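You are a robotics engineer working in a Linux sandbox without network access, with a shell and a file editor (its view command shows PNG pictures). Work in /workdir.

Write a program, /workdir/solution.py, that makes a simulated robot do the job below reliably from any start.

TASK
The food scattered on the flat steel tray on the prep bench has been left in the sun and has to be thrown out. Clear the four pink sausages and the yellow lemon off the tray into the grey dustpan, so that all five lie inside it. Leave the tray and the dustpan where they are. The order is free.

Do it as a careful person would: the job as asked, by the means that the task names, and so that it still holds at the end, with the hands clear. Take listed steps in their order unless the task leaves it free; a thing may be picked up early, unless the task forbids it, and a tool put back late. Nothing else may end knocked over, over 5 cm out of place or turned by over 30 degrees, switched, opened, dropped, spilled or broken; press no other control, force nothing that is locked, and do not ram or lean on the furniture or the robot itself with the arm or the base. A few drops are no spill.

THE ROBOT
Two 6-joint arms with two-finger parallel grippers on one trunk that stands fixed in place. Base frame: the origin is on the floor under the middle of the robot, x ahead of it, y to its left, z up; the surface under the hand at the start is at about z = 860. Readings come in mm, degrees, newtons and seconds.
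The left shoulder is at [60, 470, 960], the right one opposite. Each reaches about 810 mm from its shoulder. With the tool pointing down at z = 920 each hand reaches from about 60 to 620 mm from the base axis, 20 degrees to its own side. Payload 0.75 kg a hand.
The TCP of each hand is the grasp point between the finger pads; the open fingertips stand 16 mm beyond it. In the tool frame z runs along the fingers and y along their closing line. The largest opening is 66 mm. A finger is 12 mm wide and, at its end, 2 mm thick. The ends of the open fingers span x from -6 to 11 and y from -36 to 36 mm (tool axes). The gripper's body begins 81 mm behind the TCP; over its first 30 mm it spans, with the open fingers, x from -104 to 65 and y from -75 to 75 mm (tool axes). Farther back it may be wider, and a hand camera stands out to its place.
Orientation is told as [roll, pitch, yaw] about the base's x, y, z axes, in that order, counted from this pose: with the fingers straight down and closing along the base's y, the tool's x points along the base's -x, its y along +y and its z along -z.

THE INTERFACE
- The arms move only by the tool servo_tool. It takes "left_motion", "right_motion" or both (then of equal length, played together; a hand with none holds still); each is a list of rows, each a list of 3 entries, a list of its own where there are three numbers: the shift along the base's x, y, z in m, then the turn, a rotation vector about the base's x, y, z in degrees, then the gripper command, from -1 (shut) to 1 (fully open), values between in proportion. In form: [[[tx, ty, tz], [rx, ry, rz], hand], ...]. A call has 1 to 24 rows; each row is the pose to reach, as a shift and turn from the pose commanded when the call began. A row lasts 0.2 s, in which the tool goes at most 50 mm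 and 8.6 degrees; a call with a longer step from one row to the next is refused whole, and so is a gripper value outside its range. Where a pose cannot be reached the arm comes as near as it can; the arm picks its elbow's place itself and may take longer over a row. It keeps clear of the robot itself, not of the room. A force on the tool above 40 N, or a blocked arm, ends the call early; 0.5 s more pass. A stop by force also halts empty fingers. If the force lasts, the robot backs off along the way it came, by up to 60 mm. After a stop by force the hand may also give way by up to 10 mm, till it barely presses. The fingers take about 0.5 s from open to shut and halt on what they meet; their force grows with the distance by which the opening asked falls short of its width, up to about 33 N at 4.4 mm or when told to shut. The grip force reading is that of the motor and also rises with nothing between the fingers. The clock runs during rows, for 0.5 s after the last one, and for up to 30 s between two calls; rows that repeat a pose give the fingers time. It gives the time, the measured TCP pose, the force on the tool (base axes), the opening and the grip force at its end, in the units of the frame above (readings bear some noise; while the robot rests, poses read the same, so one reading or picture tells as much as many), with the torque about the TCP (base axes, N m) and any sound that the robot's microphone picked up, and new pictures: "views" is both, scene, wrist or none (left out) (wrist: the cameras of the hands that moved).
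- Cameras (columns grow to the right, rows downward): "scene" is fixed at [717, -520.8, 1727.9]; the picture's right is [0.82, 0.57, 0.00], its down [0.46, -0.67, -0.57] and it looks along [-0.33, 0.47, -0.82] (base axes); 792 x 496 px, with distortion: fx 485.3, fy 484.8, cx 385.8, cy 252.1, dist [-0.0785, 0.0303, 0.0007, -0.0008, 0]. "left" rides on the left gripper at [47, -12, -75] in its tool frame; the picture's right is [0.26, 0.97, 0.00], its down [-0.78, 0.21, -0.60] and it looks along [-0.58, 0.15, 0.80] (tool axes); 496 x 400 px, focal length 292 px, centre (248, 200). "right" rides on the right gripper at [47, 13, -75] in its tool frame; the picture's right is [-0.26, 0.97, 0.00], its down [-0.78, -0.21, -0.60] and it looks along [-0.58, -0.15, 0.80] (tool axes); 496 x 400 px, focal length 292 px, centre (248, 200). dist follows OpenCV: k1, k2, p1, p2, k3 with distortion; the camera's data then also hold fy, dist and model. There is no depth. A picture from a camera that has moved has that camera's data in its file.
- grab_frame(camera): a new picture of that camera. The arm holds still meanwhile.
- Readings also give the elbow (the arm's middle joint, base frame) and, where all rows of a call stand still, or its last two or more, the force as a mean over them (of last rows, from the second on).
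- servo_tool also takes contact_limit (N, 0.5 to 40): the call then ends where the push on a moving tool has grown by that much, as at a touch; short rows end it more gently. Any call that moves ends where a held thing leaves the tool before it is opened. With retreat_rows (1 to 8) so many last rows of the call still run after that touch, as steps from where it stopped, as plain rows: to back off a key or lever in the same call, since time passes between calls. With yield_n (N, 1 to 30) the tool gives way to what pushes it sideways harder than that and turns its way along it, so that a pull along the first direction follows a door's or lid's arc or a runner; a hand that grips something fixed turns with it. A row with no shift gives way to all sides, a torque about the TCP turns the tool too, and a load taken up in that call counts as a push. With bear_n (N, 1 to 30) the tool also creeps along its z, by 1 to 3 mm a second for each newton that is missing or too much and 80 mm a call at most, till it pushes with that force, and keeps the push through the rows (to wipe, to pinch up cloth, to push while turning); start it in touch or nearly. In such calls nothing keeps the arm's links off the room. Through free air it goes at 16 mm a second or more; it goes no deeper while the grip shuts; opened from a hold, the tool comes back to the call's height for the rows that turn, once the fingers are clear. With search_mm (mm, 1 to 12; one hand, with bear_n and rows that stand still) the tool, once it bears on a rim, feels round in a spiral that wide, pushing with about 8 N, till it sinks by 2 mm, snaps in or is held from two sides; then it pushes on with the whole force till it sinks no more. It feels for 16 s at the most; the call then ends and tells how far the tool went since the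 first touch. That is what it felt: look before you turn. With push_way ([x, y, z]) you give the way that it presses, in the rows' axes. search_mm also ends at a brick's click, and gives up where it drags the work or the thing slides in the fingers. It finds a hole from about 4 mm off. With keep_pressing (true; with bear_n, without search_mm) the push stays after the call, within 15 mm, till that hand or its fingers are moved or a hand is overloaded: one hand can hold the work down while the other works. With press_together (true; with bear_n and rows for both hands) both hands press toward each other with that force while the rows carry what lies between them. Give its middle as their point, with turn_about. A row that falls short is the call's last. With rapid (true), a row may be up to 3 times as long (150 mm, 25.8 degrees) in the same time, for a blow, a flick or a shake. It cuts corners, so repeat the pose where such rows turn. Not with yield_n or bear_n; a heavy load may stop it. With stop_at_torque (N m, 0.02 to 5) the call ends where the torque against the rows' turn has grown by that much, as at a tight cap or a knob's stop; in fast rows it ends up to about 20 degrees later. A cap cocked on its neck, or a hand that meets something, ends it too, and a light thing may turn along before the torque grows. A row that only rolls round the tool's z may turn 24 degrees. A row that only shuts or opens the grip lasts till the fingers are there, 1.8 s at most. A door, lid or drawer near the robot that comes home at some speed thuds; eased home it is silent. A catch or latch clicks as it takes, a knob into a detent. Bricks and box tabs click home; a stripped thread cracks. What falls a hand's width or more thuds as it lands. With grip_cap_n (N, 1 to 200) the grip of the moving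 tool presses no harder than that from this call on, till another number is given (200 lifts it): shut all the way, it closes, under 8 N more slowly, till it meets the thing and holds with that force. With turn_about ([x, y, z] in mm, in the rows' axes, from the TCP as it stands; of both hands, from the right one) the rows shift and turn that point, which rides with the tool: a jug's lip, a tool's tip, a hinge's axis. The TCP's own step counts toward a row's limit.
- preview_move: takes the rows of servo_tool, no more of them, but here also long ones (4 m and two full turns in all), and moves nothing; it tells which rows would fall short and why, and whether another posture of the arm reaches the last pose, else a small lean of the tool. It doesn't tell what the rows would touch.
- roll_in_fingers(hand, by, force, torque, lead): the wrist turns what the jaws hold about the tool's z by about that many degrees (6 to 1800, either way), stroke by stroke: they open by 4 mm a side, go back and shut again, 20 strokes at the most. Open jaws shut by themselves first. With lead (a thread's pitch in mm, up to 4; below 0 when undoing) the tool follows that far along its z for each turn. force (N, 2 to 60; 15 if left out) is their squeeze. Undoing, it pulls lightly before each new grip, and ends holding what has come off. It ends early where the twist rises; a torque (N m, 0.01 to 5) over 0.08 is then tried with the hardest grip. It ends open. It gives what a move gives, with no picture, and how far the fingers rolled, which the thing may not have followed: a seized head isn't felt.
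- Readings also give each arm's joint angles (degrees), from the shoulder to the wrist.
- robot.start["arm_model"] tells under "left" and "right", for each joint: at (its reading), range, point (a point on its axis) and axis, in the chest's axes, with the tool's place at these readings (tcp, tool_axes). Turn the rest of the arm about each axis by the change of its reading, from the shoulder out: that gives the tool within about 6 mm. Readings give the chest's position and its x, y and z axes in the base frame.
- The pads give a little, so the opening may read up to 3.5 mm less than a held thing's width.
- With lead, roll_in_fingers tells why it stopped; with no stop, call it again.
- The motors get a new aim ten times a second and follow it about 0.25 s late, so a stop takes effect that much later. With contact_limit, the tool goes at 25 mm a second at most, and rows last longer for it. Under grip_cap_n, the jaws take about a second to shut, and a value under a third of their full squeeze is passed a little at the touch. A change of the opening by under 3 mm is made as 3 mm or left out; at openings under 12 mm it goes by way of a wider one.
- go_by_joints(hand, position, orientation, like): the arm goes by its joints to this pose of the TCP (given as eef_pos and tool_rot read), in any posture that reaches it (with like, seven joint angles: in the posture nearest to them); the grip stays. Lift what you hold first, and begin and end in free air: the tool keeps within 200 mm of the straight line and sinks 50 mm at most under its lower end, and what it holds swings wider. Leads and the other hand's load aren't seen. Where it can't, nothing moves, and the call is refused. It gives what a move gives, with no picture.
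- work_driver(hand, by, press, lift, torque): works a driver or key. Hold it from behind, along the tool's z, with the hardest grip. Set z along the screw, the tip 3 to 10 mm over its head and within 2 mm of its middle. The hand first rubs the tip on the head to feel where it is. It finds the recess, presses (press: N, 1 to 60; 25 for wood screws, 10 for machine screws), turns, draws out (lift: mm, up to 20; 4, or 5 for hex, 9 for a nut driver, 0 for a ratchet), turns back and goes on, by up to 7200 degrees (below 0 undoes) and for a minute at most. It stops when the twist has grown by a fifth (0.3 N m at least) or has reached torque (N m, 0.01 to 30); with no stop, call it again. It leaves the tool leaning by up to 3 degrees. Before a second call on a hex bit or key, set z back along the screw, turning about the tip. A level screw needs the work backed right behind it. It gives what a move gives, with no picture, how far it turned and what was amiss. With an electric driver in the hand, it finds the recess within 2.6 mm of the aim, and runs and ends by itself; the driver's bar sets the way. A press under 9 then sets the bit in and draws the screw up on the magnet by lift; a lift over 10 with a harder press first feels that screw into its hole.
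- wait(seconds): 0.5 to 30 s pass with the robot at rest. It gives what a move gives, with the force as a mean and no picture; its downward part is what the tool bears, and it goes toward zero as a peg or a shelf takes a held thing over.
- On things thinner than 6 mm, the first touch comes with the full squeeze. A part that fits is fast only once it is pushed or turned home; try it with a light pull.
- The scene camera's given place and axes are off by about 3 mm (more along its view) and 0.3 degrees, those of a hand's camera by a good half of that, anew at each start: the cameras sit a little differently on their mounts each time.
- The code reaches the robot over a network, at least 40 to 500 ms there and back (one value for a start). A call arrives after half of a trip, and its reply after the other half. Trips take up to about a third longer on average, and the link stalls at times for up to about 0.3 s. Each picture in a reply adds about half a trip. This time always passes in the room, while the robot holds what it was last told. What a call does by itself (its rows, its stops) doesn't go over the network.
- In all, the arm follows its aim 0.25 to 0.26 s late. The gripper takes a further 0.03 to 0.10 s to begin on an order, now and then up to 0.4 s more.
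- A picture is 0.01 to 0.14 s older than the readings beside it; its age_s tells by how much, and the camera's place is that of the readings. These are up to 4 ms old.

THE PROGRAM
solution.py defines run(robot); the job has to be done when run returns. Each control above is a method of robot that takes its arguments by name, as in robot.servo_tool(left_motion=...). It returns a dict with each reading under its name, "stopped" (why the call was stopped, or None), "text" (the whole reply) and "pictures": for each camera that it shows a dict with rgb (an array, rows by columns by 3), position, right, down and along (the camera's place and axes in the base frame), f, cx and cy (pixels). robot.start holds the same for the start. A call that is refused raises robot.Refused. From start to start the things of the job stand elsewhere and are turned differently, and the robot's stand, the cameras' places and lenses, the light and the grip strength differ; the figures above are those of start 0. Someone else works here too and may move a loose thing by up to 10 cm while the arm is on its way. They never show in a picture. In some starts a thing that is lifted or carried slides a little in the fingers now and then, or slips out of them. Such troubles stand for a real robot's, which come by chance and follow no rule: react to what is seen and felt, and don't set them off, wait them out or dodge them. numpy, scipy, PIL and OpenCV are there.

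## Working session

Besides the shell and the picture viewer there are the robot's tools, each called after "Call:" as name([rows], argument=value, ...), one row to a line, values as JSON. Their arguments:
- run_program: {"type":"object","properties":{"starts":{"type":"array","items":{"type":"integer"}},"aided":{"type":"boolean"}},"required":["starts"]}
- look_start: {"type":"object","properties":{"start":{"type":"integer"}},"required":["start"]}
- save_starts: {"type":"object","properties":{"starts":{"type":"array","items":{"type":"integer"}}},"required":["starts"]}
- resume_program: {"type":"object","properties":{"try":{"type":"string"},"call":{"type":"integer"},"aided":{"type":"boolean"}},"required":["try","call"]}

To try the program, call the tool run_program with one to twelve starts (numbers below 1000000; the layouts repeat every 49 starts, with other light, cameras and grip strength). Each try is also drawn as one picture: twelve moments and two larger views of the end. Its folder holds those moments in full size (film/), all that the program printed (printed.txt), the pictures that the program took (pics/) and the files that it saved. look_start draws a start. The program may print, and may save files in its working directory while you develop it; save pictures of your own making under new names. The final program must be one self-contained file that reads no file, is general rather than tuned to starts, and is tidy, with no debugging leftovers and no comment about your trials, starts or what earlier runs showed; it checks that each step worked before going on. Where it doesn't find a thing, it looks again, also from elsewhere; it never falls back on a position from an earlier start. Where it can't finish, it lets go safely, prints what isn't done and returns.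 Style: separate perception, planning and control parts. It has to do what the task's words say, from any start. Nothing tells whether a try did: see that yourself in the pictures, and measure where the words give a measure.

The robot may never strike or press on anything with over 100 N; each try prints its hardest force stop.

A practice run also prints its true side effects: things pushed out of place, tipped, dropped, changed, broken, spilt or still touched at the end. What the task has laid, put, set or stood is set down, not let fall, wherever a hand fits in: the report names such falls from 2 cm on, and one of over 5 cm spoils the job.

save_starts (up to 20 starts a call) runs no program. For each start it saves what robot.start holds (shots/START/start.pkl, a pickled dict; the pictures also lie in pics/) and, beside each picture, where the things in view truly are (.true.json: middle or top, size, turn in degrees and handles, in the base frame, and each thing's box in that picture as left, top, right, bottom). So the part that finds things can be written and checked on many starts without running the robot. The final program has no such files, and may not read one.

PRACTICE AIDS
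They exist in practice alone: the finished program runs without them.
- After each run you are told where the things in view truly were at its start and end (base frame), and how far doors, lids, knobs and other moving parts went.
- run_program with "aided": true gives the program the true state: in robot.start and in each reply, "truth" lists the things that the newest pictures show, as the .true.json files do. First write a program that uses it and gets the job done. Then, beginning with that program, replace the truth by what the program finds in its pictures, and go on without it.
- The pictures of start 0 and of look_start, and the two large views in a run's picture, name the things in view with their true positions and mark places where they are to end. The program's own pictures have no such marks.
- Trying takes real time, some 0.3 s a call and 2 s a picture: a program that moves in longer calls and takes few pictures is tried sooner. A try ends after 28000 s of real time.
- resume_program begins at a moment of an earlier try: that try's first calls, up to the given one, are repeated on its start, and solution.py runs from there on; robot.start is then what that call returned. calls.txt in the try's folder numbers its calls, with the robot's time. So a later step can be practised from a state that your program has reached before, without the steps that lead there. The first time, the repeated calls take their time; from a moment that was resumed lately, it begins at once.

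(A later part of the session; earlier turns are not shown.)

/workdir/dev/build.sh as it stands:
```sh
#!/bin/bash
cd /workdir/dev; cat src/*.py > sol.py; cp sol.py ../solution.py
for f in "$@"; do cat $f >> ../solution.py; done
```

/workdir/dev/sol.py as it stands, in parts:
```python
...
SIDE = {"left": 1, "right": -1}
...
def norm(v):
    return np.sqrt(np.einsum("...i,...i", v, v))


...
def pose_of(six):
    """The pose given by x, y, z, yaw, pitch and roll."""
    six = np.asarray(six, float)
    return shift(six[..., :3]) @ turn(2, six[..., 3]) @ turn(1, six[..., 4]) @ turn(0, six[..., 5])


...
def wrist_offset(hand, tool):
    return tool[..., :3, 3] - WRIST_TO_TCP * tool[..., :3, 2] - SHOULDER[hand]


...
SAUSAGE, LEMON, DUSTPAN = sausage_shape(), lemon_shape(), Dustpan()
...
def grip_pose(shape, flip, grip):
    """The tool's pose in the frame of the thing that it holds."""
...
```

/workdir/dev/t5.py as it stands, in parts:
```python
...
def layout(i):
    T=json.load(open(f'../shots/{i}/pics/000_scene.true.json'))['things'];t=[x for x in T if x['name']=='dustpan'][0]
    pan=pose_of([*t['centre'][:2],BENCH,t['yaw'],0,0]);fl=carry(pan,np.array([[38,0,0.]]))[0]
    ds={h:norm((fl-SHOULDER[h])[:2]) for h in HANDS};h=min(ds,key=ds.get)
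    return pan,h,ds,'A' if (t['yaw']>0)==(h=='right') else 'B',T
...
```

```bash
cd /workdir/dev; cat src/30_perception.py
```

```text
# ================================================================ perception

PLAN_CELL = 2.5
PLAN = np.dstack(np.meshgrid(np.arange(130, 950, PLAN_CELL), np.arange(-500, 500, PLAN_CELL)))


class View:
    """One picture: its lens, its colour signals and the pixels that the robot leaves free."""

    def __init__(self, reply, camera):
        picture = reply["pictures"][camera]
        self.camera, self.distortion = camera, picture.get("dist")
        self.focal = np.array([picture["f"], picture.get("fy", picture["f"])])
        self.centre = np.array([picture["cx"], picture["cy"]])
        self.given = shift(picture["position"])
        self.given[:3, :3] = Rotation.from_matrix(
            np.array([picture[key] for key in ("right", "down", "along")]).T).as_matrix()
        red, green, blue = self.balanced(picture["rgb"])
        self.signals = np.array([-np.log((red + green + blue) / 3 + 10) / 0.3,
                                 np.maximum(red - green - 0.4 * np.maximum(green - blue, 0), 0) / 25,
                                 np.maximum(np.minimum(red, green) - blue, 0) / 80], np.float32)
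        redness, warmth = np.log((red + 5) / (green + 5)), np.log((green + 5) / (blue + 5))
        self.tints = {PINK: ramp(self.signals[PINK], 0.2, 0.7) * ramp(redness, 0.5, 0.38)
                      * ramp(warmth - 0.6 * redness, 0.14, 0.06) * ramp(red, 70, 130),
                      YELLOW: ramp(warmth - 2 * np.abs(redness - 0.07), 0.2, 0.45)
                      * ramp(self.signals[YELLOW], 0.5, 1.0)}
        self.free = np.zeros(picture["rgb"].shape[:2], np.uint8)
        self.free[3:-3, 3:-3] = 1
        if camera == "scene":
            self.mask_arms(reply)
        else:
            self.width = reply[camera + "_gripper_width"]
            self.mount = inverse(read_pose(reply, camera)) @ self.given

    @staticmethod
    def balanced(rgb):
        """The smoothed colour channels, after a white balance on the grey surfaces."""
        smooth = cv2.GaussianBlur(rgb.astype(np.float32), (0, 0), 0.8)
        red, green, blue = cv2.split(smooth)
        cast = np.log((smooth[..., ::2] + 4) / (green[..., None] + 4))
        grey = (smooth.min(-1) > 70) & (smooth.max(-1) < 250) & (np.abs(cast) < [0.2, 0.13]).all(-1)
        if grey.sum() > 500:
            unclipped = np.clip((255 - green) / 20, 0, 1)
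            red = red * np.exp(-np.median(cast[grey, 0]) * unclipped)
            blue = blue * np.exp(-np.median(cast[grey, 1]) * unclipped)
        return red, green, blue

    def mask_arms(self, reply):
        for hand in HANDS:
            tool, elbow = read_pose(reply, hand), reply[hand + "_elbow"]
            tip, palm, wrist = carry(tool, np.outer([0, -90, -WRIST_TO_TCP], Z))
            for ends, radii in (((SHOULDER[hand], elbow), (45, 45)), ((elbow, wrist), (45, 45)),
                                ((wrist, palm), (60, 95)), ((palm, tip), (70, 35))):
                self.blot(self.free, self.given, np.linspace(*ends, 12), np.linspace(*radii, 12))

    def blot(self, mask, camera, centres, radii):
        """Clears from a mask what these balls cover."""
        depths = (centres - camera[:3, 3]) @ camera[:3, 2]
        for (u, v), depth, radius in zip(self.project(camera, centres), depths, radii):
            if depth > 2 * radius:
                cv2.circle(mask, (int(u), int(v)), int(self.focal[0] * radius / depth), 0, -1)

    def mask_fingers(self, mount):
        covered = np.zeros_like(self.free)
        for part in (*on_fingers(BLADE, self.width), *on_fingers(KNUCKLE, self.width)):
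            cv2.fillConvexPoly(covered, cv2.convexHull(self.project(mount, part).astype(np.int32)), 1)
        self.free[cv2.dilate(covered, np.ones((11, 11))) > 0] = 0

    def project(self, camera, points):
        local = (points - camera[..., None, :3, 3]) @ camera[..., :3, :3]
        depth = np.maximum(local[..., 2], 1.0)
        x, y = local[..., 0] / depth, local[..., 1] / depth
        if self.distortion is not None:
            k1, k2, p1, p2, k3 = self.distortion
            r = np.minimum(x * x + y * y, 2)
            gain = 1 + r * (k1 + r * (k2 + r * k3))
            x, y = (x * gain + 2 * p1 * x * y + p2 * (r + 2 * x * x),
                    y * gain + 2 * p2 * x * y + p1 * (r + 2 * y * y))
        return np.stack([x, y], -1) * self.focal + self.centre

    def index(self, pixels):
        u, v = np.moveaxis(np.clip(np.rint(pixels), 0, np.array(self.free.shape[::-1]) - 1), -1, 0)
        return v.astype(int), u.astype(int)

    def shows(self, pixels):
        return self.free[self.index(pixels)] > 0

    def sample(self, signal, pixels):
        return map_coordinates(self.signals[signal], [pixels[..., 1], pixels[..., 0]],
                               order=1, mode="nearest")

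    def trace(self, camera, points, normals):
        """Pixels of outline points, their outward directions, and pixels gained that way per mm."""
        pixels = self.project(camera, points)
        slopes = np.stack([(self.project(camera, points + 0.1 * axis) - pixels) / 0.1
                           for axis in np.eye(3)], -1)
        along = np.einsum("nij,nj->ni", slopes, np.cross(normals, unit(points - camera[:3, 3])))
        outward = unit(along[:, ::-1] * [-1, 1])
        outward *= np.sign(np.einsum("ni,nij,nj->n", outward, slopes, normals))[:, None]
        return pixels, outward, np.einsum("ni,nij->nj", outward, slopes)

    def nearest_edges(self, signal, pixels, outward, reach, masked):
        """How far outward of each pixel the signal falls off most steeply, and a weight 0 to 1."""
        steps = np.arange(-reach - 2, reach + 3)
        line = pixels[:, None] + steps[:, None] * outward[:, None]
        profile = self.sample(signal, line)
        fall = profile[:, :-2] - profile[:, 2:]
        before, at, after = fall[:, :-2], fall[:, 1:-1], fall[:, 2:]
        peak = (at >= before) & (at >= after)
        if masked:
            peak &= self.shows(line[:, :-4]) & self.shows(line[:, 4:])
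        best = (at * peak * (1 - 0.5 * (steps[2:-2] / (reach + 1)) ** 2)).argmax(1)
        before, at, after, peak = (a[np.arange(len(best)), best] for a in (before, at, after, peak))
        fine = np.clip(0.5 * (before - after) / np.minimum(before - 2 * at + after, -1e-6), -0.5, 0.5)
        return best - reach + fine, peak * np.clip((at - 0.08) / 0.25, 0, 1)

    def support(self, signal, pixels, outward):
        """How well the picture's edges run along each of a batch of outlines."""
        image = cv2.GaussianBlur(self.signals[signal], (0, 0), 1.5)
        fall = -np.dstack([cv2.Sobel(image, -1, 1, 0), cv2.Sobel(image, -1, 0, 1)]) / 4
        fall = cv2.GaussianBlur(fall * (self.free / (norm(fall) + 0.15))[..., None], (0, 0), 1.5)
        return (fall[self.index(pixels)] * outward).sum((-1, -2))

    def plan_view(self, camera, image, height):
        """The image as seen from above on a level plane; zero where it isn't in view."""
        points = np.dstack([PLAN, np.full(PLAN.shape[:2], height)])
        pixels = self.project(camera, points)
        usable = self.shows(pixels) & (unit(points - camera[:3, 3])[..., 2] < -0.35)
        plan = cv2.remap(image, pixels.astype(np.float32), None, cv2.INTER_LINEAR)
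        return cv2.GaussianBlur(plan * usable, (0, 0), 1.0)


def best_matches(plan, pattern, level, stride, count):
    """The best places (x, y, yaw) for a pattern's middle among the cells above a level."""
    cells = np.argwhere(plan[::stride, ::stride] > level) * stride
    yaws, pad = np.arange(0, 180, 6), 70
    padded = np.pad(plan, pad)
    middles = (cells + pad) @ [padded.shape[1], 1]

    def mean(x0, x1, y0, y1):
        spots = [(x, y, 0) for x in np.linspace(x0, x1, 2 + (x1 - x0) // 20)
                 for y in np.linspace(y0, y1, 2 + (y1 - y0) // 20)]
        steps = np.rint(carry(turn(2, yaws), np.array(spots)) / PLAN_CELL).astype(int)
        return sum(padded.take(middles[:, None] + step)
                   for step in (steps @ [1, padded.shape[1], 0]).T) / len(spots)

    values, places, best = pattern(mean), PLAN[tuple(cells.T)], []
    while len(best) < count and values.size and values.max() > 0.4:
        cell, yaw = np.unravel_index(values.argmax(), values.shape)
        best.append((*places[cell], yaws[yaw]))
        values[norm(places - places[cell]) < 8 * stride + 12] = 0
    return best


def lip_pattern(mean):
    lip = np.minimum(mean(-14, 14, -108, -10), mean(-14, 14, 10, 108))
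    around = np.maximum(mean(-42, -30, -95, 95), mean(30, 42, -95, 95))
    beside = mean(-14, 14, -148, -132) + mean(-14, 14, 132, 148)
    return lip - 0.7 * around - 0.15 * beside


def sausage_pattern(mean):
    flanks = mean(-50, 50, -30, -22) + mean(-50, 50, 22, 30)
    ends = mean(-85, -70, -8, 8) + mean(70, 85, -8, 8)
    return np.minimum(mean(-52, 0, -7, 7), mean(0, 52, -7, 7)) - 0.35 * (flanks + ends)


def lemon_pattern(mean):
    flanks = mean(-25, 25, -55, -42) + mean(-25, 25, 42, 55)
    ends = mean(-70, -55, -15, 15) + mean(55, 70, -15, 15)
    return mean(-33, 33, -20, 20) - 0.25 * (flanks + ends)


class Thing:
    """A shape and its six numbers in the state: its pose in the base frame, or in its holder's."""

    def __init__(self, shape, slot):
        self.shape, self.slot = shape, slot
        self.known, self.holder = False, None


Fit = namedtuple("Fit", "state covariance seen matched")


class World:
    """A Kalman filter over the poses of the things and the errors of the cameras and joints.

    It is updated by fitting the things' outlines to the edges in each picture, so the hands are
    known best relative to what they have just looked at.
    """
    WOBBLE = np.array([1.5, 1.5, 1.5, 0.4, 0.4, 0.4])
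    RESTING = np.array([15.0, 15.0, 1.5, 12.0, 1.0, 2.0])
    LEANING = np.array([15.0, 15.0, 12.0, 12.0, 12.0, 20.0])
    FLAT = np.array([15.0, 15.0, 0.1, 6.0, 0.02, 0.02])
    RESTLESS = np.array([0.3, 0.3, 0.1, 0.3, 0.1, 0.3])
    SLIDING = np.array([1.5, 0.5, 1.5, 2.0, 3.0, 3.0])

    def __init__(self, reply):
        self.state, self.covariance = np.zeros(0), np.zeros((0, 0))
        self.scene_error = self.allot([3, 3, 3, 0.3, 0.3, 0.3])
        self.joint_error = {hand: self.allot([1.5, 1.5, 2, 2.5, 2.5, 2.5]) for hand in HANDS}
        self.wobble = {hand: self.allot(self.WOBBLE) for hand in HANDS}
        self.mount_error = {hand: self.allot([1.3, 1.3, 1.3]) for hand in HANDS}
        self.pan = Thing(DUSTPAN, self.allot(self.FLAT))
        self.food = [Thing(shape, self.allot(self.RESTING))
                     for shape in FOOD]
        self.joints = {hand: joints_of(hand, read_pose(reply, hand)) for hand in HANDS}

    def allot(self, spread):
        slot = len(self.state) + np.arange(len(spread))
        self.state = np.pad(self.state, (0, len(slot)))
        self.covariance = np.pad(self.covariance, (0, len(slot)))
        self.covariance[slot, slot] = np.square(spread)
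        return slot

    def put(self, thing, pose, spread, holder=None):
        self.state[thing.slot] = six_of(pose)
        self.covariance[thing.slot] = self.covariance[:, thing.slot] = 0
        self.covariance[thing.slot, thing.slot] = np.square(spread)
        thing.known, thing.holder = True, holder

    def loosen(self, thing, spread):
        self.covariance[thing.slot, thing.slot] += np.square(spread)

    def known(self):
        return [thing for thing in [self.pan] + self.food if thing.known]

    def missing(self):
        return [thing for thing in [self.pan] + self.food if not thing.known]

    def tool(self, hand, state=None):
        """Where the tool truly is."""
        state = self.state if state is None else state
        pose = forward(hand, self.joints[hand] + state[self.joint_error[hand]])
        return displaced(pose, state[self.wobble[hand]])

    def joints_for(self, hand, tool):
        """What the joints read when the tool truly has this pose."""
        steady = displaced(tool, -self.state[self.wobble[hand]])
        return joints_of(hand, steady) - self.state[self.joint_error[hand]]

    def pose(self, thing, state=None):
        state = self.state if state is None else state
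        own = pose_of(state[thing.slot])
        return self.tool(thing.holder, state) @ DOWN @ own if thing.holder else own

    def camera(self, view, state=None):
        state = self.state if state is None else state
        if view.camera == "scene":
            return displaced(view.given, state[self.scene_error])
        return self.tool(view.camera, state) @ shift(state[self.mount_error[view.camera]]) @ view.mount

    def follow(self, reply):
        """Takes in new readings; the part of the error that depends on posture fades with travel."""
        for hand in HANDS:
            joints, slot = joints_of(hand, read_pose(reply, hand)), self.wobble[hand]
            kept = np.exp(-norm(joints - self.joints[hand]) / 60)
            self.joints[hand] = joints
            self.state[slot] *= kept
            self.covariance[slot] *= kept
            self.covariance[:, slot] *= kept
            self.covariance[slot, slot] += (1 - kept ** 2) * self.WOBBLE ** 2

    def observe(self, reply, camera):
        """Updates all from one picture; returns the things that it clearly confirms."""
        view = View(reply, camera)
        if camera != "scene":
            view.mask_fingers(shift(self.state[self.mount_error[camera]]) @ view.mount)
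        for thing in self.known():
            flat = [1, 1, 0, 0.3, 0, 0] if thing is self.pan else 1
            self.loosen(thing, self.SLIDING if thing.holder else self.RESTLESS * flat)
        fit = self.fit(view, self.state)
        if camera != "scene" and self.mismatched(fit):
            other = self.fit(view, self.aim_search(view))
            fit = max(fit, other, key=lambda f: sum(f.matched.values()))
        gone = [thing for thing in self.mismatched(fit) if not thing.holder]
        for thing in gone:
            thing.known = False
        self.state, self.covariance = (self.fit(view, fit.state) if gone else fit)[:2]
        for thing in self.missing():
            fit = self.find(view, thing) or fit
        return [thing for thing in self.known()
                if fit.matched.get(thing, 0) > max(12, 0.45 * fit.seen.get(thing, 0))]

    @staticmethod
    def mismatched(fit):
        return [thing for thing, seen in fit.seen.items()
                if seen >= (60 if thing.shape is DUSTPAN else 25) and fit.matched[thing] < 0.3 * seen]

    def outlines(self, view, state):
        """For each known thing, the traced points of its outline that nothing hides."""
        camera, things = self.camera(view, state), self.known()
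        poses = {thing: self.pose(thing, state) for thing in things}
        eyes = {thing: (inverse(poses[thing]) @ camera)[:3, 3] for thing in things}
        for thing in things:
            points, normals = thing.shape.outline(eyes[thing])
            points, normals = carry(poses[thing], points), normals @ poses[thing][:3, :3].T
            clear = view.shows(view.project(camera, points))
            for other in things:
                clear &= ~other.shape.hides(eyes[other], carry(inverse(poses[other]), points))
            if clear.any():
                yield thing, points[clear], *view.trace(camera, points[clear], normals[clear])

    def sensitivity(self, pose_at, state, slots, points, gains):
        """How far points that ride on a pose move in the picture as the state changes."""
        pose, result = pose_at(state), np.zeros((len(points), len(state)))
        levers = np.c_[gains, np.radians(np.cross(points - pose[:3, 3], gains))]
        for slot in slots:
            nudged = state.copy()
            nudged[slot] += 0.01
            result[:, slot] = levers @ difference(pose, pose_at(nudged)) / 0.01
        return result

    def hand_slots(self, hand):
        return np.r_[self.joint_error[hand], self.wobble[hand]] if hand else np.zeros(0, int)

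    def measure(self, view, state, reach):
        """Offsets of the edges from the expected outlines: (thing, offsets, weights, Jacobian)."""
        camera, rows = self.camera(view, state), []
        slots = (self.scene_error if view.camera == "scene" else
                 np.r_[self.hand_slots(view.camera), self.mount_error[view.camera]])
        for thing, points, pixels, outward, gains in self.outlines(view, state):
            offsets, weights = view.nearest_edges(thing.shape.signal, pixels, outward, reach, True)
            if thing.shape is not DUSTPAN:
                inside = view.sample(thing.shape.signal, pixels + (offsets[:, None] - 3) * outward)
                weights *= np.clip(inside / 0.3, 0, 1)
            own = np.r_[thing.slot, self.hand_slots(thing.holder)]
            jacobian = (self.sensitivity(lambda s: self.pose(thing, s), state, own, points, gains)
                        - self.sensitivity(lambda s: self.camera(view, s), state, slots, points, gains))
            rows.append((thing, offsets, weights, jacobian))
        if view.camera != "scene" and view.width > 50:
            slot = self.mount_error[view.camera]
            mount = shift(state[slot]) @ view.mount
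            pixels, outward, gains = view.trace(mount, *finger_edges(view.width).outline(mount[:3, 3]))
            offsets, weights = view.nearest_edges(DARK, pixels, outward, reach, False)
            jacobian = np.zeros((len(pixels), len(state)))
            jacobian[:, slot] = -gains
            rows.append((None, offsets, weights * (np.abs(pixels - view.centre) < view.centre).all(1),
                         jacobian))
        return rows

    def fit(self, view, state):
        prior = information = inverse(self.covariance)
        rows = []
        for reach in (6, 4, 3, 3, 2) if view.camera == "scene" else (18, 12, 8, 5, 3, 3):
            rows = self.measure(view, state, reach)
            if not rows:
                break
            offsets, weights, jacobian = (np.concatenate(part) for part in list(zip(*rows))[1:])
            step, noise = np.zeros(len(state)), 2.0 if view.camera == "scene" else 3.5
            for _ in range(4):
                trust = weights / (1 + ((offsets - jacobian @ step) * 3 / reach) ** 2) / noise ** 2
                information = prior + jacobian.T @ (jacobian * trust[:, None])
                step = np.linalg.solve(information,
                                       jacobian.T @ (trust * offsets) - prior @ (state - self.state))
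            state = state + step
        close = 1.0 if view.camera == "scene" else 2.5
        return Fit(state, inverse(information), {row[0]: len(row[1]) for row in rows if row[0]},
                   {row[0]: row[2] @ (np.abs(row[1]) < close) for row in rows if row[0]})

    def aim_search(self, view):
        """The state at which a hand camera, turned by a few degrees, best explains the edges."""
        hand, angles = view.camera, np.arange(-7.2, 7.3, 0.8)
        tool, camera = self.tool(hand), self.camera(view)
        spins = np.stack(np.meshgrid(angles, angles, angles[::2]), -1).reshape(-1, 3) @ camera[:3, :3].T
        turned = shift(np.tile(tool[:3, 3], (len(spins), 1)))
        turned[:, :3, :3] = Rotation.from_rotvec(spins, degrees=True).as_matrix() @ tool[:3, :3]
        cameras = turned @ inverse(tool) @ camera
        scores = sum(view.support(thing.shape.signal, view.project(cameras, points), outward)
                     for thing, points, _, outward, _ in self.outlines(view, self.state)
                     if not thing.holder)
        state = self.state.copy()
        state[self.wobble[hand][3:]] += spins[np.argmax(scores * np.exp(-norm(spins) ** 2 / 400))]
        return state

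    def guesses(self, view, shape):
        """Poses at which the picture may show one more thing of this shape."""
        camera = self.camera(view)
        if shape is DUSTPAN:
            dark = np.clip(view.signals[DARK] - np.median(view.signals[DARK]), -2, 2)
            plan = view.plan_view(camera, dark, BENCH + 3)
            return [self.slid(view, pose_of([x, y, BENCH, yaw + flip, 0, 0]) @ shift(-DUSTPAN.LIP_MIDDLE))
                    for x, y, yaw in best_matches(plan, lip_pattern, -0.5, 3, 5) for flip in (0, 180)]
        unexplained = view.free.copy()
        for thing in self.food:
            if thing.known:
                view.blot(unexplained, camera, carry(self.pose(thing), thing.shape.spine),
                          thing.shape.inner + 2)
        height = TRAY_FLOOR + shape.radius
        plan = view.plan_view(camera, view.tints[shape.signal] * unexplained, height)
        pattern, flips = (sausage_pattern, (0, 180)) if shape is SAUSAGE else (lemon_pattern, (0,))
        return [pose_of([x, y, height, yaw + flip, 0, 0])
                for x, y, yaw in best_matches(plan, pattern, 0.3, 1, 3) for flip in flips]

    def slid(self, view, pose):
        """The pose near this one at which the dustpan best explains the edges."""
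        camera = self.camera(view)
        eye = (inverse(pose) @ camera)[:3, 3]
        points, normals = DUSTPAN.outline(eye)
        clear = ~DUSTPAN.hides(eye, points)
        outward = view.trace(inverse(pose) @ camera, points[clear], normals[clear])[1]
        grid = np.meshgrid(np.arange(-12, 13, 4), np.arange(-60, 61, 4), 0, np.arange(-6, 6.1, 1.5), 0, 0)
        changes = pose_of(np.stack(grid, -1).reshape(-1, 6))
        poses = pose @ shift(DUSTPAN.LIP_MIDDLE) @ changes @ shift(-DUSTPAN.LIP_MIDDLE)
        return poses[view.support(DARK, view.project(camera, carry(poses, points[clear])), outward).argmax()]

    def find(self, view, thing):
        """Looks for a thing anew; returns the fit if it is found."""
        guesses = self.guesses(view, thing.shape)
        for spread in [self.FLAT] if thing is self.pan else [self.RESTING, self.LEANING]:
            fits = []
            for guess in guesses:
                self.put(thing, guess, spread)
                fit = self.fit(view, self.state)
                least = 60 if thing is self.pan else 28
                if fit.matched.get(thing, 0) > max(least, 0.55 * fit.seen.get(thing, 0)):
                    fits.append(fit)
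            thing.known = bool(fits)
            if fits:
                fit = max(fits, key=lambda f: f.matched[thing])
                self.state, self.covariance = fit[:2]
                return fit
        return None
```

```bash
cd /workdir/dev; cat src/40_planning.py src/50_control.py
```

```text
# ================================================================ planning

REACH = 578.0
GRIP_POINT = {SAUSAGE: np.array([4.0, 0.0, 9.5]), LEMON: np.array([4.0, 0.0, 4.0])}
ENTRY_WIDTH = {SAUSAGE: 42.0, LEMON: OPEN}
RELEASE_WIDTH = {SAUSAGE: 31.0, LEMON: OPEN}

# A move is nine numbers. The grip: how far behind the middle, the tool's pitch, and its roll about
# the thing. The place in the dustpan: x, y, height above rest, heading, tilt and roll.
GRIP, PLACE = slice(0, 3), slice(3, 9)
LOWEST = {SAUSAGE: [0, 0, -14, -30, -110, 2, -360, -8, -30],
          LEMON: [0, 0, -30, -30, -110, 1, -360, -15, -45]}
HIGHEST = {SAUSAGE: [28, 45, 14, 115, 110, 13, 360, 8, 30],
           LEMON: [0, 48, 30, 105, 110, 8, 360, 15, 45]}
DISLIKE = np.array([0.03, 0.015, 0.05, 0, 0, 0.1, 0, 0.1, 0.02])

Load = namedtuple("Load", "shape flip pose grip")


def hull_points(hand, width):
    """Points on the two fingers, and on the body and camera, in the tool frame."""
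    finger = np.vstack([np.linspace(BLADE[0], KNUCKLE[0], 7), np.linspace(BLADE[0], BLADE[5], 7)[1:],
                        np.linspace(BLADE[2], BLADE[6], 4), KNUCKLE[1:4]])
    rail = [np.linspace((x, -75, -81), (x, 75, -81), count) for x, count in ((33, 13), (-33, 5))]
    camera = [(x, -SIDE[hand] * y, z) for y in (2, 13, 25)
              for x, z in ((54, -68), (65, -81), (58, -96), (45, -84))]
    return on_fingers(finger, width).reshape(-1, 3), np.vstack([*rail, camera, (-104, 0, -81)])


def grip_pose(shape, flip, grip):
    """The tool's pose in the frame of the thing that it holds."""
    behind, pitch, roll = np.moveaxis(grip, -1, 0)
    x = -behind * np.cos(np.radians(flip))
    slope = np.degrees(np.arctan(-2 * shape.bend * x / shape.length ** 2))
    return (shift(shape.centre_line(x)) @ turn(2, flip + slope) @ turn(0, roll) @ turn(1, -pitch)
            @ DOWN @ shift(-GRIP_POINT[shape]))


def place_pose(shape, flip, place):
    """The thing's pose in the dustpan's frame at the moment of release."""
    six = place * [1, 1, 1, 1, -1, 1] + [0, 0, DUSTPAN.FLOOR + shape.radius, 0, 0, 0]
    return pose_of(six) @ turn(2, flip)


def lack(value, wanted, scale):
    return np.maximum(wanted - value, 0) / scale


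def local(pose, points):
    return (points - pose[..., None, :3, 3]) @ pose[..., :3, :3]


def tool_faults(hand, tool, width, pan, others):
    """Measures, zero when all is well, of overreach and of nearness to the dustpan and the food."""
    fingers, body = (carry(tool, points) for points in hull_points(hand, width))
    faults = [lack(REACH, norm(wrist_offset(hand, tool)), 4),
              lack(body[..., 2].min(-1), TRAY_RIM + 6, 2)]
    for points, room in ((fingers, 4), (body, 7)):
        faults += [lack(gap.min(-1), room + 3, 2.5) for gap in DUSTPAN.gaps(local(pan, points))]
        faults += [lack(shape.gap(local(pose, points)).min(-1), room, 2.5) for shape, pose in others]
    return faults


def load_faults(shape, pose, pan, others):
    """The same for a thing that is to be released in the dustpan."""
    core = carry(pose, shape.core)
    inside = local(pan, core)
    faults = [lack(gap.min(-1) - shape.radius, 6, 2.5) for gap in DUSTPAN.gaps(inside * [1, 1, 0])]
    faults += [lack(DUSTPAN.LIP - inside[..., 0].max(-1), shape.radius + 4, 3),
               lack(DUSTPAN.HALF - np.abs(inside[..., 1]).max(-1), shape.radius, 1),
               lack(inside[..., 2].min(-1), DUSTPAN.FLOOR + shape.radius, 2)]
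    for other, at in others:
        level = core * [1, 1, 0] + at[..., None, :3, 3] * Z
        gaps = other.gap(local(at, level)) - shape.radius
        faults += [lack(gaps[..., part].min(-1), 6, 3) for part in (slice(0, 3), slice(3, 7))]
    return faults


def minimise(faults, guesses, lowest, highest, rounds=30):
    """Damped least squares from many guesses at once; returns the best's cost and numbers."""
    numbers = np.clip(guesses, lowest, highest).astype(float)
    damping, eye = np.full(len(numbers), 0.02), np.eye(numbers.shape[1])
    for done in range(rounds):
        values = faults(numbers[:, None] + 0.2 * np.vstack([0 * eye[0], eye]))
        now, slopes = values[:, 0], (values[:, 1:] - values[:, :1]) / 0.2
        pull = -np.einsum("sdf,sf->sd", slopes, now)
        loose = ~((numbers <= lowest) & (pull < 0) | (numbers >= highest) & (pull > 0))
        slopes, pull = slopes * loose[..., None], pull * loose
        dampings = damping[:, None] * [0.2, 1, 5, 25, 1e9]
        matrices = (slopes @ slopes.transpose(0, 2, 1))[:, None] + dampings[..., None, None] * eye
        steps = np.linalg.solve(matrices, pull[:, None, :, None])[..., 0]
        trials = np.clip(numbers[:, None] + np.clip(steps, -25, 25), lowest, highest)
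        costs = norm(faults(trials)) ** 2
        keep = np.argsort(costs.min(1))[:max(3, len(guesses) // 2 ** (done // 6))]
        choice = costs.argmin(1)[keep]
        numbers, damping = trials[keep, choice], np.clip(dampings[keep, choice], 1e-3, 2)
    return costs.min(), numbers[0]


def stacked(faults):
    return np.stack(np.broadcast_arrays(*faults), -1)


class Packing:
    """The cost of putting some loads into the dustpan, one after the other, with one hand.

    A load's pose, if given, is where it is to be picked up; its grip, if given, is already taken.
    """

    def __init__(self, hand, pan, loads, inside, outside):
        self.hand, self.pan, self.loads, self.inside, self.outside = hand, pan, loads, inside, outside

    def faults(self, numbers):
        faults, others = [], list(self.inside)
        for load, move in zip(self.loads, np.split(numbers, len(self.loads), -1)):
            shape = load.shape
            grip = grip_pose(shape, load.flip, move[..., GRIP]) if load.grip is None else load.grip
            pose = self.pan @ place_pose(shape, load.flip, move[..., PLACE])
            faults += tool_faults(self.hand, pose @ grip, RELEASE_WIDTH[shape], self.pan, others)
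            faults += load_faults(shape, pose, self.pan, others)
            faults += list(np.moveaxis(move * DISLIKE, -1, 0)[DISLIKE > 0])
            if load.pose is not None:
                faults += tool_faults(self.hand, load.pose @ grip, ENTRY_WIDTH[shape], self.pan,
                                      self.outside)
            others.append((shape, pose))
        return stacked(faults)

    def guess(self, random):
        """Loads side by side at random, roughly pointing away from the shoulder."""
        shoulder = local(self.pan, SHOULDER[self.hand][None])[0, :2]
        spots = random.uniform([-15, -80], [105, 80], (len(self.loads), 2))
        spots = spots[np.argsort(-norm(spots - shoulder) + random.normal(0, 50, len(spots)))]
        heading = np.degrees(np.arctan2(-shoulder[1], 40 - shoulder[0])) + random.uniform(-50, 50)
        return np.concatenate([[15, 35, 0, x, y, 6, heading, 0, 0] for x, y in spots])

    def solve(self, guesses):
        lowest, highest = (np.concatenate([table[load.shape] for load in self.loads])
                           for table in (LOWEST, HIGHEST))
        cost, numbers = minimise(self.faults, np.array(guesses), lowest, highest)
        return cost, numbers.reshape(-1, 9)


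def within_reach(hand, tool):
    """The same pose, drawn back towards the shoulder if it is too far."""
    x, y, z = offset = wrist_offset(hand, tool)
    excess = np.hypot(x, y) - np.sqrt(max((REACH + 8) ** 2 - z * z, 0))
    return shift(-max(excess, 0) * unit(offset * [1, 1, 0])) @ tool


def lookout(hand, spot, height=190.0, swing=0.0):
    """A pose, as upright as the reach allows, from which the hand's camera sees this spot."""
    x, y = spot[:2] - SHOULDER[hand][:2]
    heading = 0.8 * np.degrees(np.arctan2(y, x)) + swing
    for pitch in range(0, 41, 5):
        tool = tool_pose([*spot[:2], BENCH], heading, pitch)
        sight = unit(tool[:3, :3] @ [-0.33, 0.1 * SIDE[hand], 1])
        tool = shift(sight * (height - 2 * pitch) / sight[2]) @ tool @ shift(14 * -X)
        if norm(wrist_offset(hand, tool)) < REACH:
            break
    return within_reach(hand, tool)


# ================================================================ control

ROW_TIME, MOST_ROWS = 0.2, 24


class Arms:
    """Moves the hands to true poses, leading each joint by what its friction holds back."""

    def __init__(self, robot, world):
        self.robot, self.world, self.reply = robot, world, robot.start
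        self.command = {hand: read_pose(self.reply, hand) for hand in HANDS}
        self.opening = {hand: OPEN for hand in HANDS}
        self.bias = {hand: np.zeros(6) for hand in HANDS}
        self.sense = {hand: np.zeros(6) for hand in HANDS}

    def width(self, hand):
        return self.reply[hand + "_gripper_width"]

    @staticmethod
    def friction(hand, joints):
        """The lead, in degrees, that each joint needs before it moves."""
        radius = norm(wrist_offset(hand, forward(hand, joints))[:2])
        return np.array([0.12, 0.15 + radius / 540, 0.5, 0.2, 0.25, 0.2])

    def send(self, hand, commands, **options):
        """Plays commanded poses; tells whether they all ran."""
        for first in range(0, len(commands), MOST_ROWS):
            batch = commands[first:first + MOST_ROWS]
            steps = [difference(self.command[hand], pose) for pose in batch]
            grip = 2 * self.opening[hand] / OPEN - 1
            rows = [[(step[:3] / 1000).tolist(), step[3:].tolist(), grip] for step in steps]
            self.reply = self.robot.servo_tool(**{hand + "_motion": rows}, **options)
            self.world.follow(self.reply)
            if self.reply["stopped"]:
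                self.command[hand] = read_pose(self.reply, hand)
                self.bias[hand], self.sense[hand] = np.zeros(6), np.zeros(6)
                return False
            self.command[hand] = batch[-1]
        return True

    def move(self, hand, waypoints, speed=150.0):
        """Goes through true poses along straight lines; tells whether nothing stopped the hand."""
        world, path = self.world, [self.world.tool(hand)]
        for waypoint in waypoints:
            path += between(path[-1], waypoint, speed * ROW_TIME, 7.0)
        start = world.joints[hand]
        commands, lead = [self.command[hand]], joints_of(hand, self.command[hand]) - start
        sense, turned = self.sense[hand].copy(), start.copy()
        for pose in path[1:]:
            joints = world.joints_for(hand, pose)
            moving = np.abs(joints - turned) > 0.06
            sense[moving], turned[moving] = np.sign(joints - turned)[moving], joints[moving]
            lead = np.where(moving, self.bias[hand] + sense * self.friction(hand, joints), lead)
            commands += between(commands[-1], forward(hand, joints + lead), 48.0, 8.4)
        if not self.send(hand, commands[1:] + commands[-1:]):
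            return False
        joints = world.joints[hand]
        lead = joints_of(hand, self.command[hand]) - joints
        driven = (turned != start) & (sense != 0)
        self.bias[hand][driven] = (lead - sense * self.friction(hand, joints))[driven]
        self.sense[hand] = sense
        return True

    def settle(self, hand, target, speed=60.0, within=1.2):
        """Moves to a true pose and corrects what remains; tells whether nothing stopped the hand."""
        for _ in range(4):
            error = difference(self.world.tool(hand), target)
            if norm(error[:3]) < within and norm(error[3:]) < 1.0:
                break
            if not self.move(hand, [target], speed):
                return False
        return True

    def grip(self, hand, opening, **options):
        self.opening[hand] = opening
        return self.send(hand, 3 * [self.command[hand]], **options)

    def look(self, camera):
        """Takes a picture; returns the things that it confirms."""
        picture = self.robot.grab_frame(camera=camera)
        return self.world.observe({**self.reply, "pictures": picture["pictures"]}, camera)
```

```bash
cd /workdir/dev; cat x1.py trace.py t5.py dbg.py sh.py t1.py
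```

```text
def run(robot):
    w = World(robot.start); a = Arms(robot, w)
    for cam in ("scene",) + HANDS: w.observe(robot.start, cam)
    for h, o in (("right", "left"), ("left", "right")):
        a.move(o, [tool_pose([250, 330 * SIDE[o], 1120])])
        sau = sorted(w.food[1:], key=lambda t: -SIDE[h] * w.pose(t)[1, 3])
        for swing in (0, 25 * SIDE[h]):
            a.move(h, [lookout(h, w.pose(sau[1])[:3, 3], swing=swing)]); a.look(h)
        for th, s, ph, cap in ((sau[0], 0, 20, 6), (sau[1], 28, 40, 6)) if h == "right" else ((sau[0], 42, 40, 6), (sau[1], 42, 35, 200), (w.food[0], 0, 35, 12)):
            sh = th.shape; flip = 0 if w.pose(th)[0, 0] > 0 else 180
            G = grip_pose(sh, flip, np.array([s, ph, 0.]))
            def target(): return pose_of(six_of(w.pose(th)) * [1, 1, 1, 1, 0, 0]) @ G
            T('PICK', sh.name, s, ph, cap, six_of(w.pose(th)))
            a.move(h, [shift(25 * Z) @ target() @ shift(-70 * Z)]); a.look(h)
            a.opening[h] = ENTRY_WIDTH[sh]
            a.move(h, [target() @ shift(-45 * Z)], 80); a.look(h)
            a.settle(h, target() @ shift(-25 * Z)); a.look(h)
            a.settle(h, target()); a.look(h)
            T('  rel', difference(target(), w.tool(h)))
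            a.grip(h, 0, grip_cap_n=cap); rest = w.pose(th); t0 = w.tool(h)
            w.put(th, inverse(w.tool(h) @ DOWN) @ rest, [3, 2, 3, 4, 6, 6], h); T('  inhand', w.state[th.slot])
            a.look(h); T('  inhand', w.state[th.slot])
            a.move(h, [shift(50 * Z) @ t0], 80); a.look(h); T('  inhand', w.state[th.slot])
            a.move(h, [shift([0, -60 * SIDE[h], 70]) @ t0, shift(50 * Z) @ t0], 150); r = robot.wait(seconds=3); a.look(h); T('  inhand', w.state[th.slot])
            r = robot.grab_frame(camera='scene'); T('  truth', [(t['centre'], t['yaw'], t.get('tilt')) for t in r['truth'] if t['name'] == sh.name and t['centre'][2] > 900], six_of(w.pose(th)))
            a.settle(h, shift(3 * Z) @ t0)
            p = w.pose(th); a.grip(h, RELEASE_WIDTH[sh]); w.put(th, pose_of(six_of(p) * [1, 1, 0, 1, 0, 0] + [0, 0, TRAY_FLOOR + sh.radius, 0, 0, 0]), w.RESTING / [4, 4, 1, 3, 1, 1])
            a.move(h, [shift(70 * Z) @ t0 @ shift(-50 * Z)], 100); a.grip(h, OPEN); a.look(h); T('  after', difference(rest, w.pose(th)))
        a.move(h, [tool_pose([250, 330 * SIDE[h], 1120])])


# ---- development tracing
import pickle as _pk, time as _tm
np.set_printoptions(precision=1, suppress=True, linewidth=220)
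_LOG = open("trace.txt", "w"); _N = [0]
def T(*a): print(*a, file=_LOG, flush=True)
def _draw(w, reply, cam):
    v = View(reply, cam)
    if cam != 'scene': v.mask_fingers(shift(w.state[w.mount_error[cam]]) @ v.mount)
    im = reply['pictures'][cam]['rgb'][..., ::-1].copy()
    for th, P, uv, n, g in w.outlines(v, w.state):
        off, wt = v.nearest_edges(th.shape.signal, uv, n, 3, True)
        for u, a, o in zip(uv, wt, off): cv2.circle(im, tuple(int(round(x * 8)) for x in u), 10, (0, 200, 0) if a > 0.4 and abs(o) < 2.5 else (0, 0, 255), -1, cv2.LINE_AA, 3)
    cv2.putText(im, f"{_N[0]}", (5, im.shape[0] - 10), 0, 0.8, (255, 255, 0), 2)
    cv2.imwrite(f"v{_N[0]:03d}.jpg", im)
_obs = World.observe
def _observe(w, reply, cam):
    _N[0] += 1; t0 = _tm.process_time(); before = w.tool(cam) if cam != 'scene' else None
    _pk.dump((w.state, w.covariance, w.joints, [(t.known, t.holder) for t in [w.pan] + w.food], {k: v for k, v in reply.items() if k != 'pictures'}, {cam: reply['pictures'][cam]}), open(f"o{_N[0]:03d}.pkl", "wb"))
    out = _obs(w, reply, cam); _draw(w, reply, cam)
    T(f"  look {_N[0]} {cam} t={reply['t']:.0f} cpu={_tm.process_time()-t0:.1f}", ''.join('+' if t in out else ('.' if t.known else 'X') for t in [w.pan] + w.food), '' if before is None else difference(before, w.tool(cam)))
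    return out
World.observe = _observe
_mv = Arms.move
def _move(a, hand, wps, *args, **kw):
    ok = _mv(a, hand, wps, *args, **kw); r = a.reply
    T(f"  move {hand[0]} to", wps[-1][:3, 3], 'err', difference(wps[-1], a.world.tool(hand)), 'F', np.array(r[hand + '_contact_force']), 'w', r[hand + '_gripper_width'], 'd', round(norm(wrist_offset(hand, read_pose(r, hand)))), r['stopped'] or '')
    return ok
Arms.move = _move
_gr = Arms.grip
def _grip(a, hand, opening, **kw):
    ok = _gr(a, hand, opening, **kw); r = a.reply
    T(f"  grip {hand[0]} {opening} {kw} ->", r[hand + '_gripper_width'], r[hand + '_finger_force'], r['stopped'] or '')
    return ok
Arms.grip = _grip
from sol import *; import json,sys,time,pickle
np.set_printoptions(precision=0,suppress=True,linewidth=200)
def layout(i):
    T=json.load(open(f'../shots/{i}/pics/000_scene.true.json'))['things'];t=[x for x in T if x['name']=='dustpan'][0]
    pan=pose_of([*t['centre'][:2],BENCH,t['yaw'],0,0]);fl=carry(pan,np.array([[38,0,0.]]))[0]
    ds={h:norm((fl-SHOULDER[h])[:2]) for h in HANDS};h=min(ds,key=ds.get)
    return pan,h,ds,'A' if (t['yaw']>0)==(h=='right') else 'B',T
def drawplan(pk,moves,label):
    im=np.full((330,330,3),255,np.uint8);c=pk.pan[:2,3]+[-40,0]
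    def px(P): return [(int(165-(p[1]-c[1])*0.8),int(165-(p[0]-c[0])*0.8)) for p in P]
    D=DUSTPAN
    for a,b in(((D.BACK,-D.HALF),(D.BACK,D.HALF)),((D.BACK,-D.HALF),(160,-D.HALF)),((D.BACK,D.HALF),(160,D.HALF)),((126,-D.HALF),(126,D.HALF)),((D.BACK,0),(-172,0))): cv2.line(im,*px(carry(pk.pan,np.array([[*a,0],[*b,0.]]))),(90,90,90),2)
    for k,(l,m) in enumerate(zip(pk.loads,moves)):
        P=pk.pan@place_pose(l.shape,l.flip,m[PLACE]);T=P@grip_pose(l.shape,l.flip,m[GRIP])
        for q,r in zip(px(carry(P,l.shape.spine)),l.shape.inner): cv2.circle(im,q,max(1,int(r*0.8)),(170,170,255) if l.shape is SAUSAGE else (0,220,240),-1)
        cv2.line(im,*px(carry(T,np.array([[0,0,9.],[0,0,-81]]))),(0,0,0),1);cv2.circle(im,px(carry(T,np.array([[65,-SIDE[pk.hand]*13,-81.]])))[0],4,(255,0,0),1);cv2.putText(im,str(k),px([P[:3,3]])[0],0,0.5,(0,0,0))
    cv2.putText(im,label,(5,15),0,0.5,(0,0,0));return im
if __name__=='__main__':
  rng=np.random.default_rng(0);ims=[]
  for i in map(int,sys.argv[2:]):
    pan,h,ds,case,T=layout(i);res=[];t0=time.time()
    for k in (0,2,4):
        loads=[Load(SAUSAGE,0,None,None)]*4;loads.insert(k,Load(LEMON,0,None,None));pk=Packing(h,pan,loads,[],[])
        res.append((*pk.solve([pk.guess(rng) for _ in range(32)]),pk))
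    c,m,pk=min(res,key=lambda r:r[0]);print(i,h,case,round(ds[h]),round(max(ds.values())),[round(r[0],1) for r in res],'s',m[:,0],'pitch',m[:,1],'lift',m[:,5],round(time.time()-t0),flush=True)
    ims.append(drawplan(pk,m,f'{i} {h} {c:.1f}'))
  pickle.dump(ims,open(sys.argv[1],'wb'))
from sol import *
def draw(w,reply,cam,state=None,scale=1):
    v=View(reply,cam);state=w.state if state is None else state
    if cam!='scene': v.mask_fingers(shift(state[w.mount_error[cam]])@v.mount)
    im=reply['pictures'][cam]['rgb'][...,::-1].copy();im[v.free==0]=im[v.free==0]*0.6+np.array([60,0,0])
    im=cv2.resize(im,None,fx=scale,fy=scale,interpolation=cv2.INTER_CUBIC)
    for th,P,uv,n,g in w.outlines(v,state):
        off,wt=v.nearest_edges(th.shape.signal,uv,n,3,True)
        for u,a,o in zip(uv,wt,off): cv2.circle(im,tuple(int(round(((x+.5)*scale-.5)*8)) for x in u),8,(0,200,0) if a>0.4 and abs(o)<(1 if cam=='scene' else 2.5) else (0,0,255),-1,cv2.LINE_AA,3)
    return im
def sheet(ims,n,f='/workdir/dev/m0.png'):
    h=max(i.shape[0] for i in ims);w=max(i.shape[1] for i in ims);ims=[np.pad(i,((0,h-i.shape[0]),(0,w-i.shape[1]),(0,0))) for i in ims];ims+=[ims[0]*0]*(-len(ims)%n)
    cv2.imwrite(f,np.vstack([np.hstack(ims[j:j+n]) for j in range(0,len(ims),n)]))
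import sys,glob,cv2,numpy as np
from dbg import sheet
d=sorted(glob.glob('/workdir/runs/*'+sys.argv[1]+'*'))[-1];n=int(sys.argv[2])
ims=[cv2.imread(f'{d}/v{int(k):03d}.jpg') for k in sys.argv[3:]]
sheet([cv2.resize(i,(496,int(i.shape[0]*496/i.shape[1]))) for i in ims],n)
from sol import *; from util import load; import time,sys
np.set_printoptions(precision=1,suppress=True,linewidth=200)
def report(w,T):
    out=[]
    for th in [w.pan]+w.food:
        if not th.known: out.append(th.shape.name[0]+':----');continue
        six=six_of(w.pose(th));t=min([t for t in T if t['name']==th.shape.name],key=lambda t:np.hypot(*(t['centre'][:2]-six[:2])))
        d=six[:3]-t['centre']-[3*(th.shape is LEMON),0,0];out.append(f"{th.shape.name[0]}:{d[0]:.0f},{d[1]:.0f},{(six[3]-t.get('yaw',0)+180)%360-180:.0f}")
    return ' '.join(out)
if __name__=='__main__':
  for i in map(int,sys.argv[1:]):
    s,T=load(i);t0=time.time();w=World(s);w.observe(s,'scene');print(i,round(time.time()-t0,1),report(w,T),flush=True)
    c=[len(w.observe(s,h)) for h in HANDS];print('    ',c,round(time.time()-t0,1),report(w,T),flush=True)
```

View /workdir/start0/pics/000_scene.png

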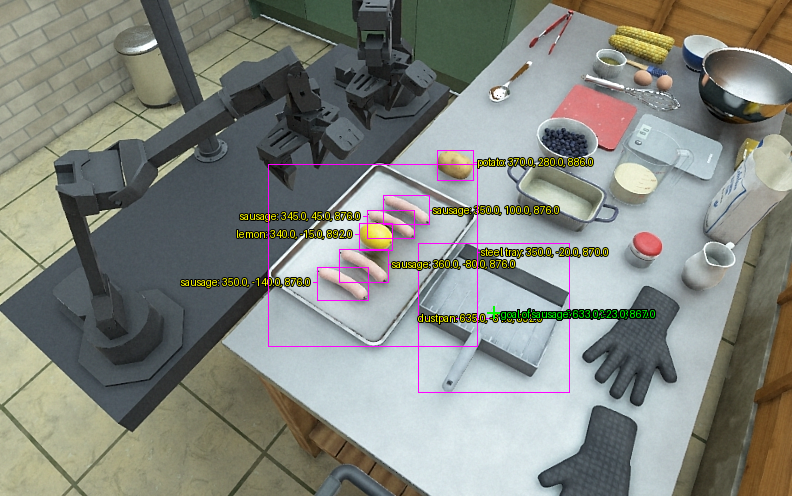

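```bash
cd /workdir/dev; ./build.sh; cat > t6.py <<'EOF'
from t5 import *
for i in range(30):
    pan,h,ds,case,T=layout(i)
    food=sorted([t for t in T if t['name'] in('sausage','lemon')],key=lambda t:-SIDE[h]*t['centre'][1])
    out=[]
    for t in food:
        sh=SAUSAGE if t['name']=='sausage' else LEMON
        P=pose_of([*t['centre'],t.get('yaw',0),0,0])
        if sh is SAUSAGE:
            d=norm(wrist_offset(h,P@grip_pose(sh,0 if P[0,0]>0 else 180,np.array([25,40,0.]))))
        else: d=norm(wrist_offset(h,P@grip_pose(sh,0 if P[0,0]>0 else 180,np.array([0,40,0.]))))
        out.append(f"{t['name'][0]}{d:.0f}/{t.get('yaw',0):.0f}")
    tr=[t for t in T if 'tray' in t['name']][0]
    print(i,h[0],case,round(ds[h]),round(max(ds.values())),'pan',pan[:2,3],'tray',tr['centre'][:2],tr.get('yaw'),*out)
EOF
OMP_NUM_THREADS=1 python t6.py
```

```text
0 r A 727 756 pan [635. -61.] tray [350.0, -20.0] -90.0 s346/2 s414/-2 l488/0 s517/2 s576/0
1 r A 739 830 pan [ 684. -114.] tray [350.0, -70.0] -90.0 s303/2 s368/-2 l442/0 s469/2 s528/0
2 r B 737 812 pan [676. -24.] tray [350.0, -70.0] -90.0 s303/2 s368/-2 l442/0 s469/2 s528/0
3 r A 728 767 pan [640. -69.] tray [350.0, 30.0] -90.0 s392/2 s460/-2 l535/0 s565/2 s624/0
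4 r A 745 771 pan [653. -59.] tray [350.0, 30.0] -90.0 s392/2 s460/-2 l535/0 s565/2 s624/0
5 l A 717 807 pan [659. 111.] tray [350.0, 30.0] -90.0 s370/0 s424/2 l470/0 s536/-2 s602/2
6 l B 678 814 pan [633.  70.] tray [350.0, 30.0] -90.0 s370/0 s424/2 l470/0 s536/-2 s602/2
7 l A 744 814 pan [678.  96.] tray [350.0, 30.0] -90.0 s370/0 s424/2 l470/0 s536/-2 s602/2
8 r B 691 851 pan [660. -93.] tray [350.0, -70.0] -90.0 s303/2 s368/-2 l442/0 s469/2 s528/0
9 l B 727 821 pan [665.  40.] tray [350.0, 30.0] -90.0 s370/0 s424/2 l470/0 s536/-2 s602/2
10 l B 691 843 pan [659.  86.] tray [350.0, 80.0] -90.0 s326/0 s378/2 l424/0 s489/-2 s554/2
11 l B 734 769 pan [648. -10.] tray [350.0, 80.0] -90.0 s326/0 s378/2 l424/0 s489/-2 s554/2
12 r B 746 797 pan [674.  -4.] tray [350.0, -70.0] -90.0 s303/2 s368/-2 l442/0 s469/2 s528/0
13 l A 734 756 pan [636.  56.] tray [350.0, 30.0] -90.0 s370/0 s424/2 l470/0 s536/-2 s602/2
14 r A 737 786 pan [661. -77.] tray [350.0, 80.0] -90.0 s438/2 s507/-2 l583/0 s613/2 s673/0
15 r A 745 870 pan [ 709. -145.] tray [400.0, -20.0] -90.0 s369/2 s434/-2 l506/0 s532/2 s589/0
16 l A 681 838 pan [650. 165.] tray [350.0, 80.0] -90.0 s326/0 s378/2 l424/0 s489/-2 s554/2
17 l B 745 764 pan [655. -22.] tray [350.0, 80.0] -90.0 s326/0 s378/2 l424/0 s489/-2 s554/2
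18 l A 725 766 pan [639.  71.] tray [350.0, 30.0] -90.0 s370/0 s424/2 l470/0 s536/-2 s602/2
19 r A 737 820 pan [ 675. -107.] tray [350.0, -70.0] -90.0 s303/2 s368/-2 l442/0 s469/2 s528/0
20 l A 721 848 pan [679. 144.] tray [350.0, 80.0] -90.0 s326/0 s378/2 l424/0 s489/-2 s554/2
21 l B 696 835 pan [655.  75.] tray [350.0, 80.0] -90.0 s326/0 s378/2 l424/0 s489/-2 s554/2
22 l B 706 781 pan [635.  21.] tray [350.0, 30.0] -90.0 s370/0 s424/2 l470/0 s536/-2 s602/2
23 l B 713 773 pan [633.   9.] tray [350.0, 30.0] -90.0 s370/0 s424/2 l470/0 s536/-2 s602/2
24 l A 739 767 pan [646.  61.] tray [350.0, 30.0] -90.0 s370/0 s424/2 l470/0 s536/-2 s602/2
25 l A 726 797 pan [662.  95.] tray [350.0, 30.0] -90.0 s370/0 s424/2 l470/0 s536/-2 s602/2
26 r A 692 828 pan [ 649. -148.] tray [350.0, -70.0] -90.0 s303/2 s368/-2 l442/0 s469/2 s528/0
27 l B 730 807 pan [669.  25.] tray [350.0, 30.0] -90.0 s370/0 s424/2 l470/0 s536/-2 s602/2
28 r A 694 839 pan [ 660. -156.] tray [350.0, -70.0] -90.0 s303/2 s368/-2 l442/0 s469/2 s528/0
29 r A 714 771 pan [632. -83.] tray [350.0, 30.0] -90.0 s392/2 s460/-2 l535/0 s565/2 s624/0
```

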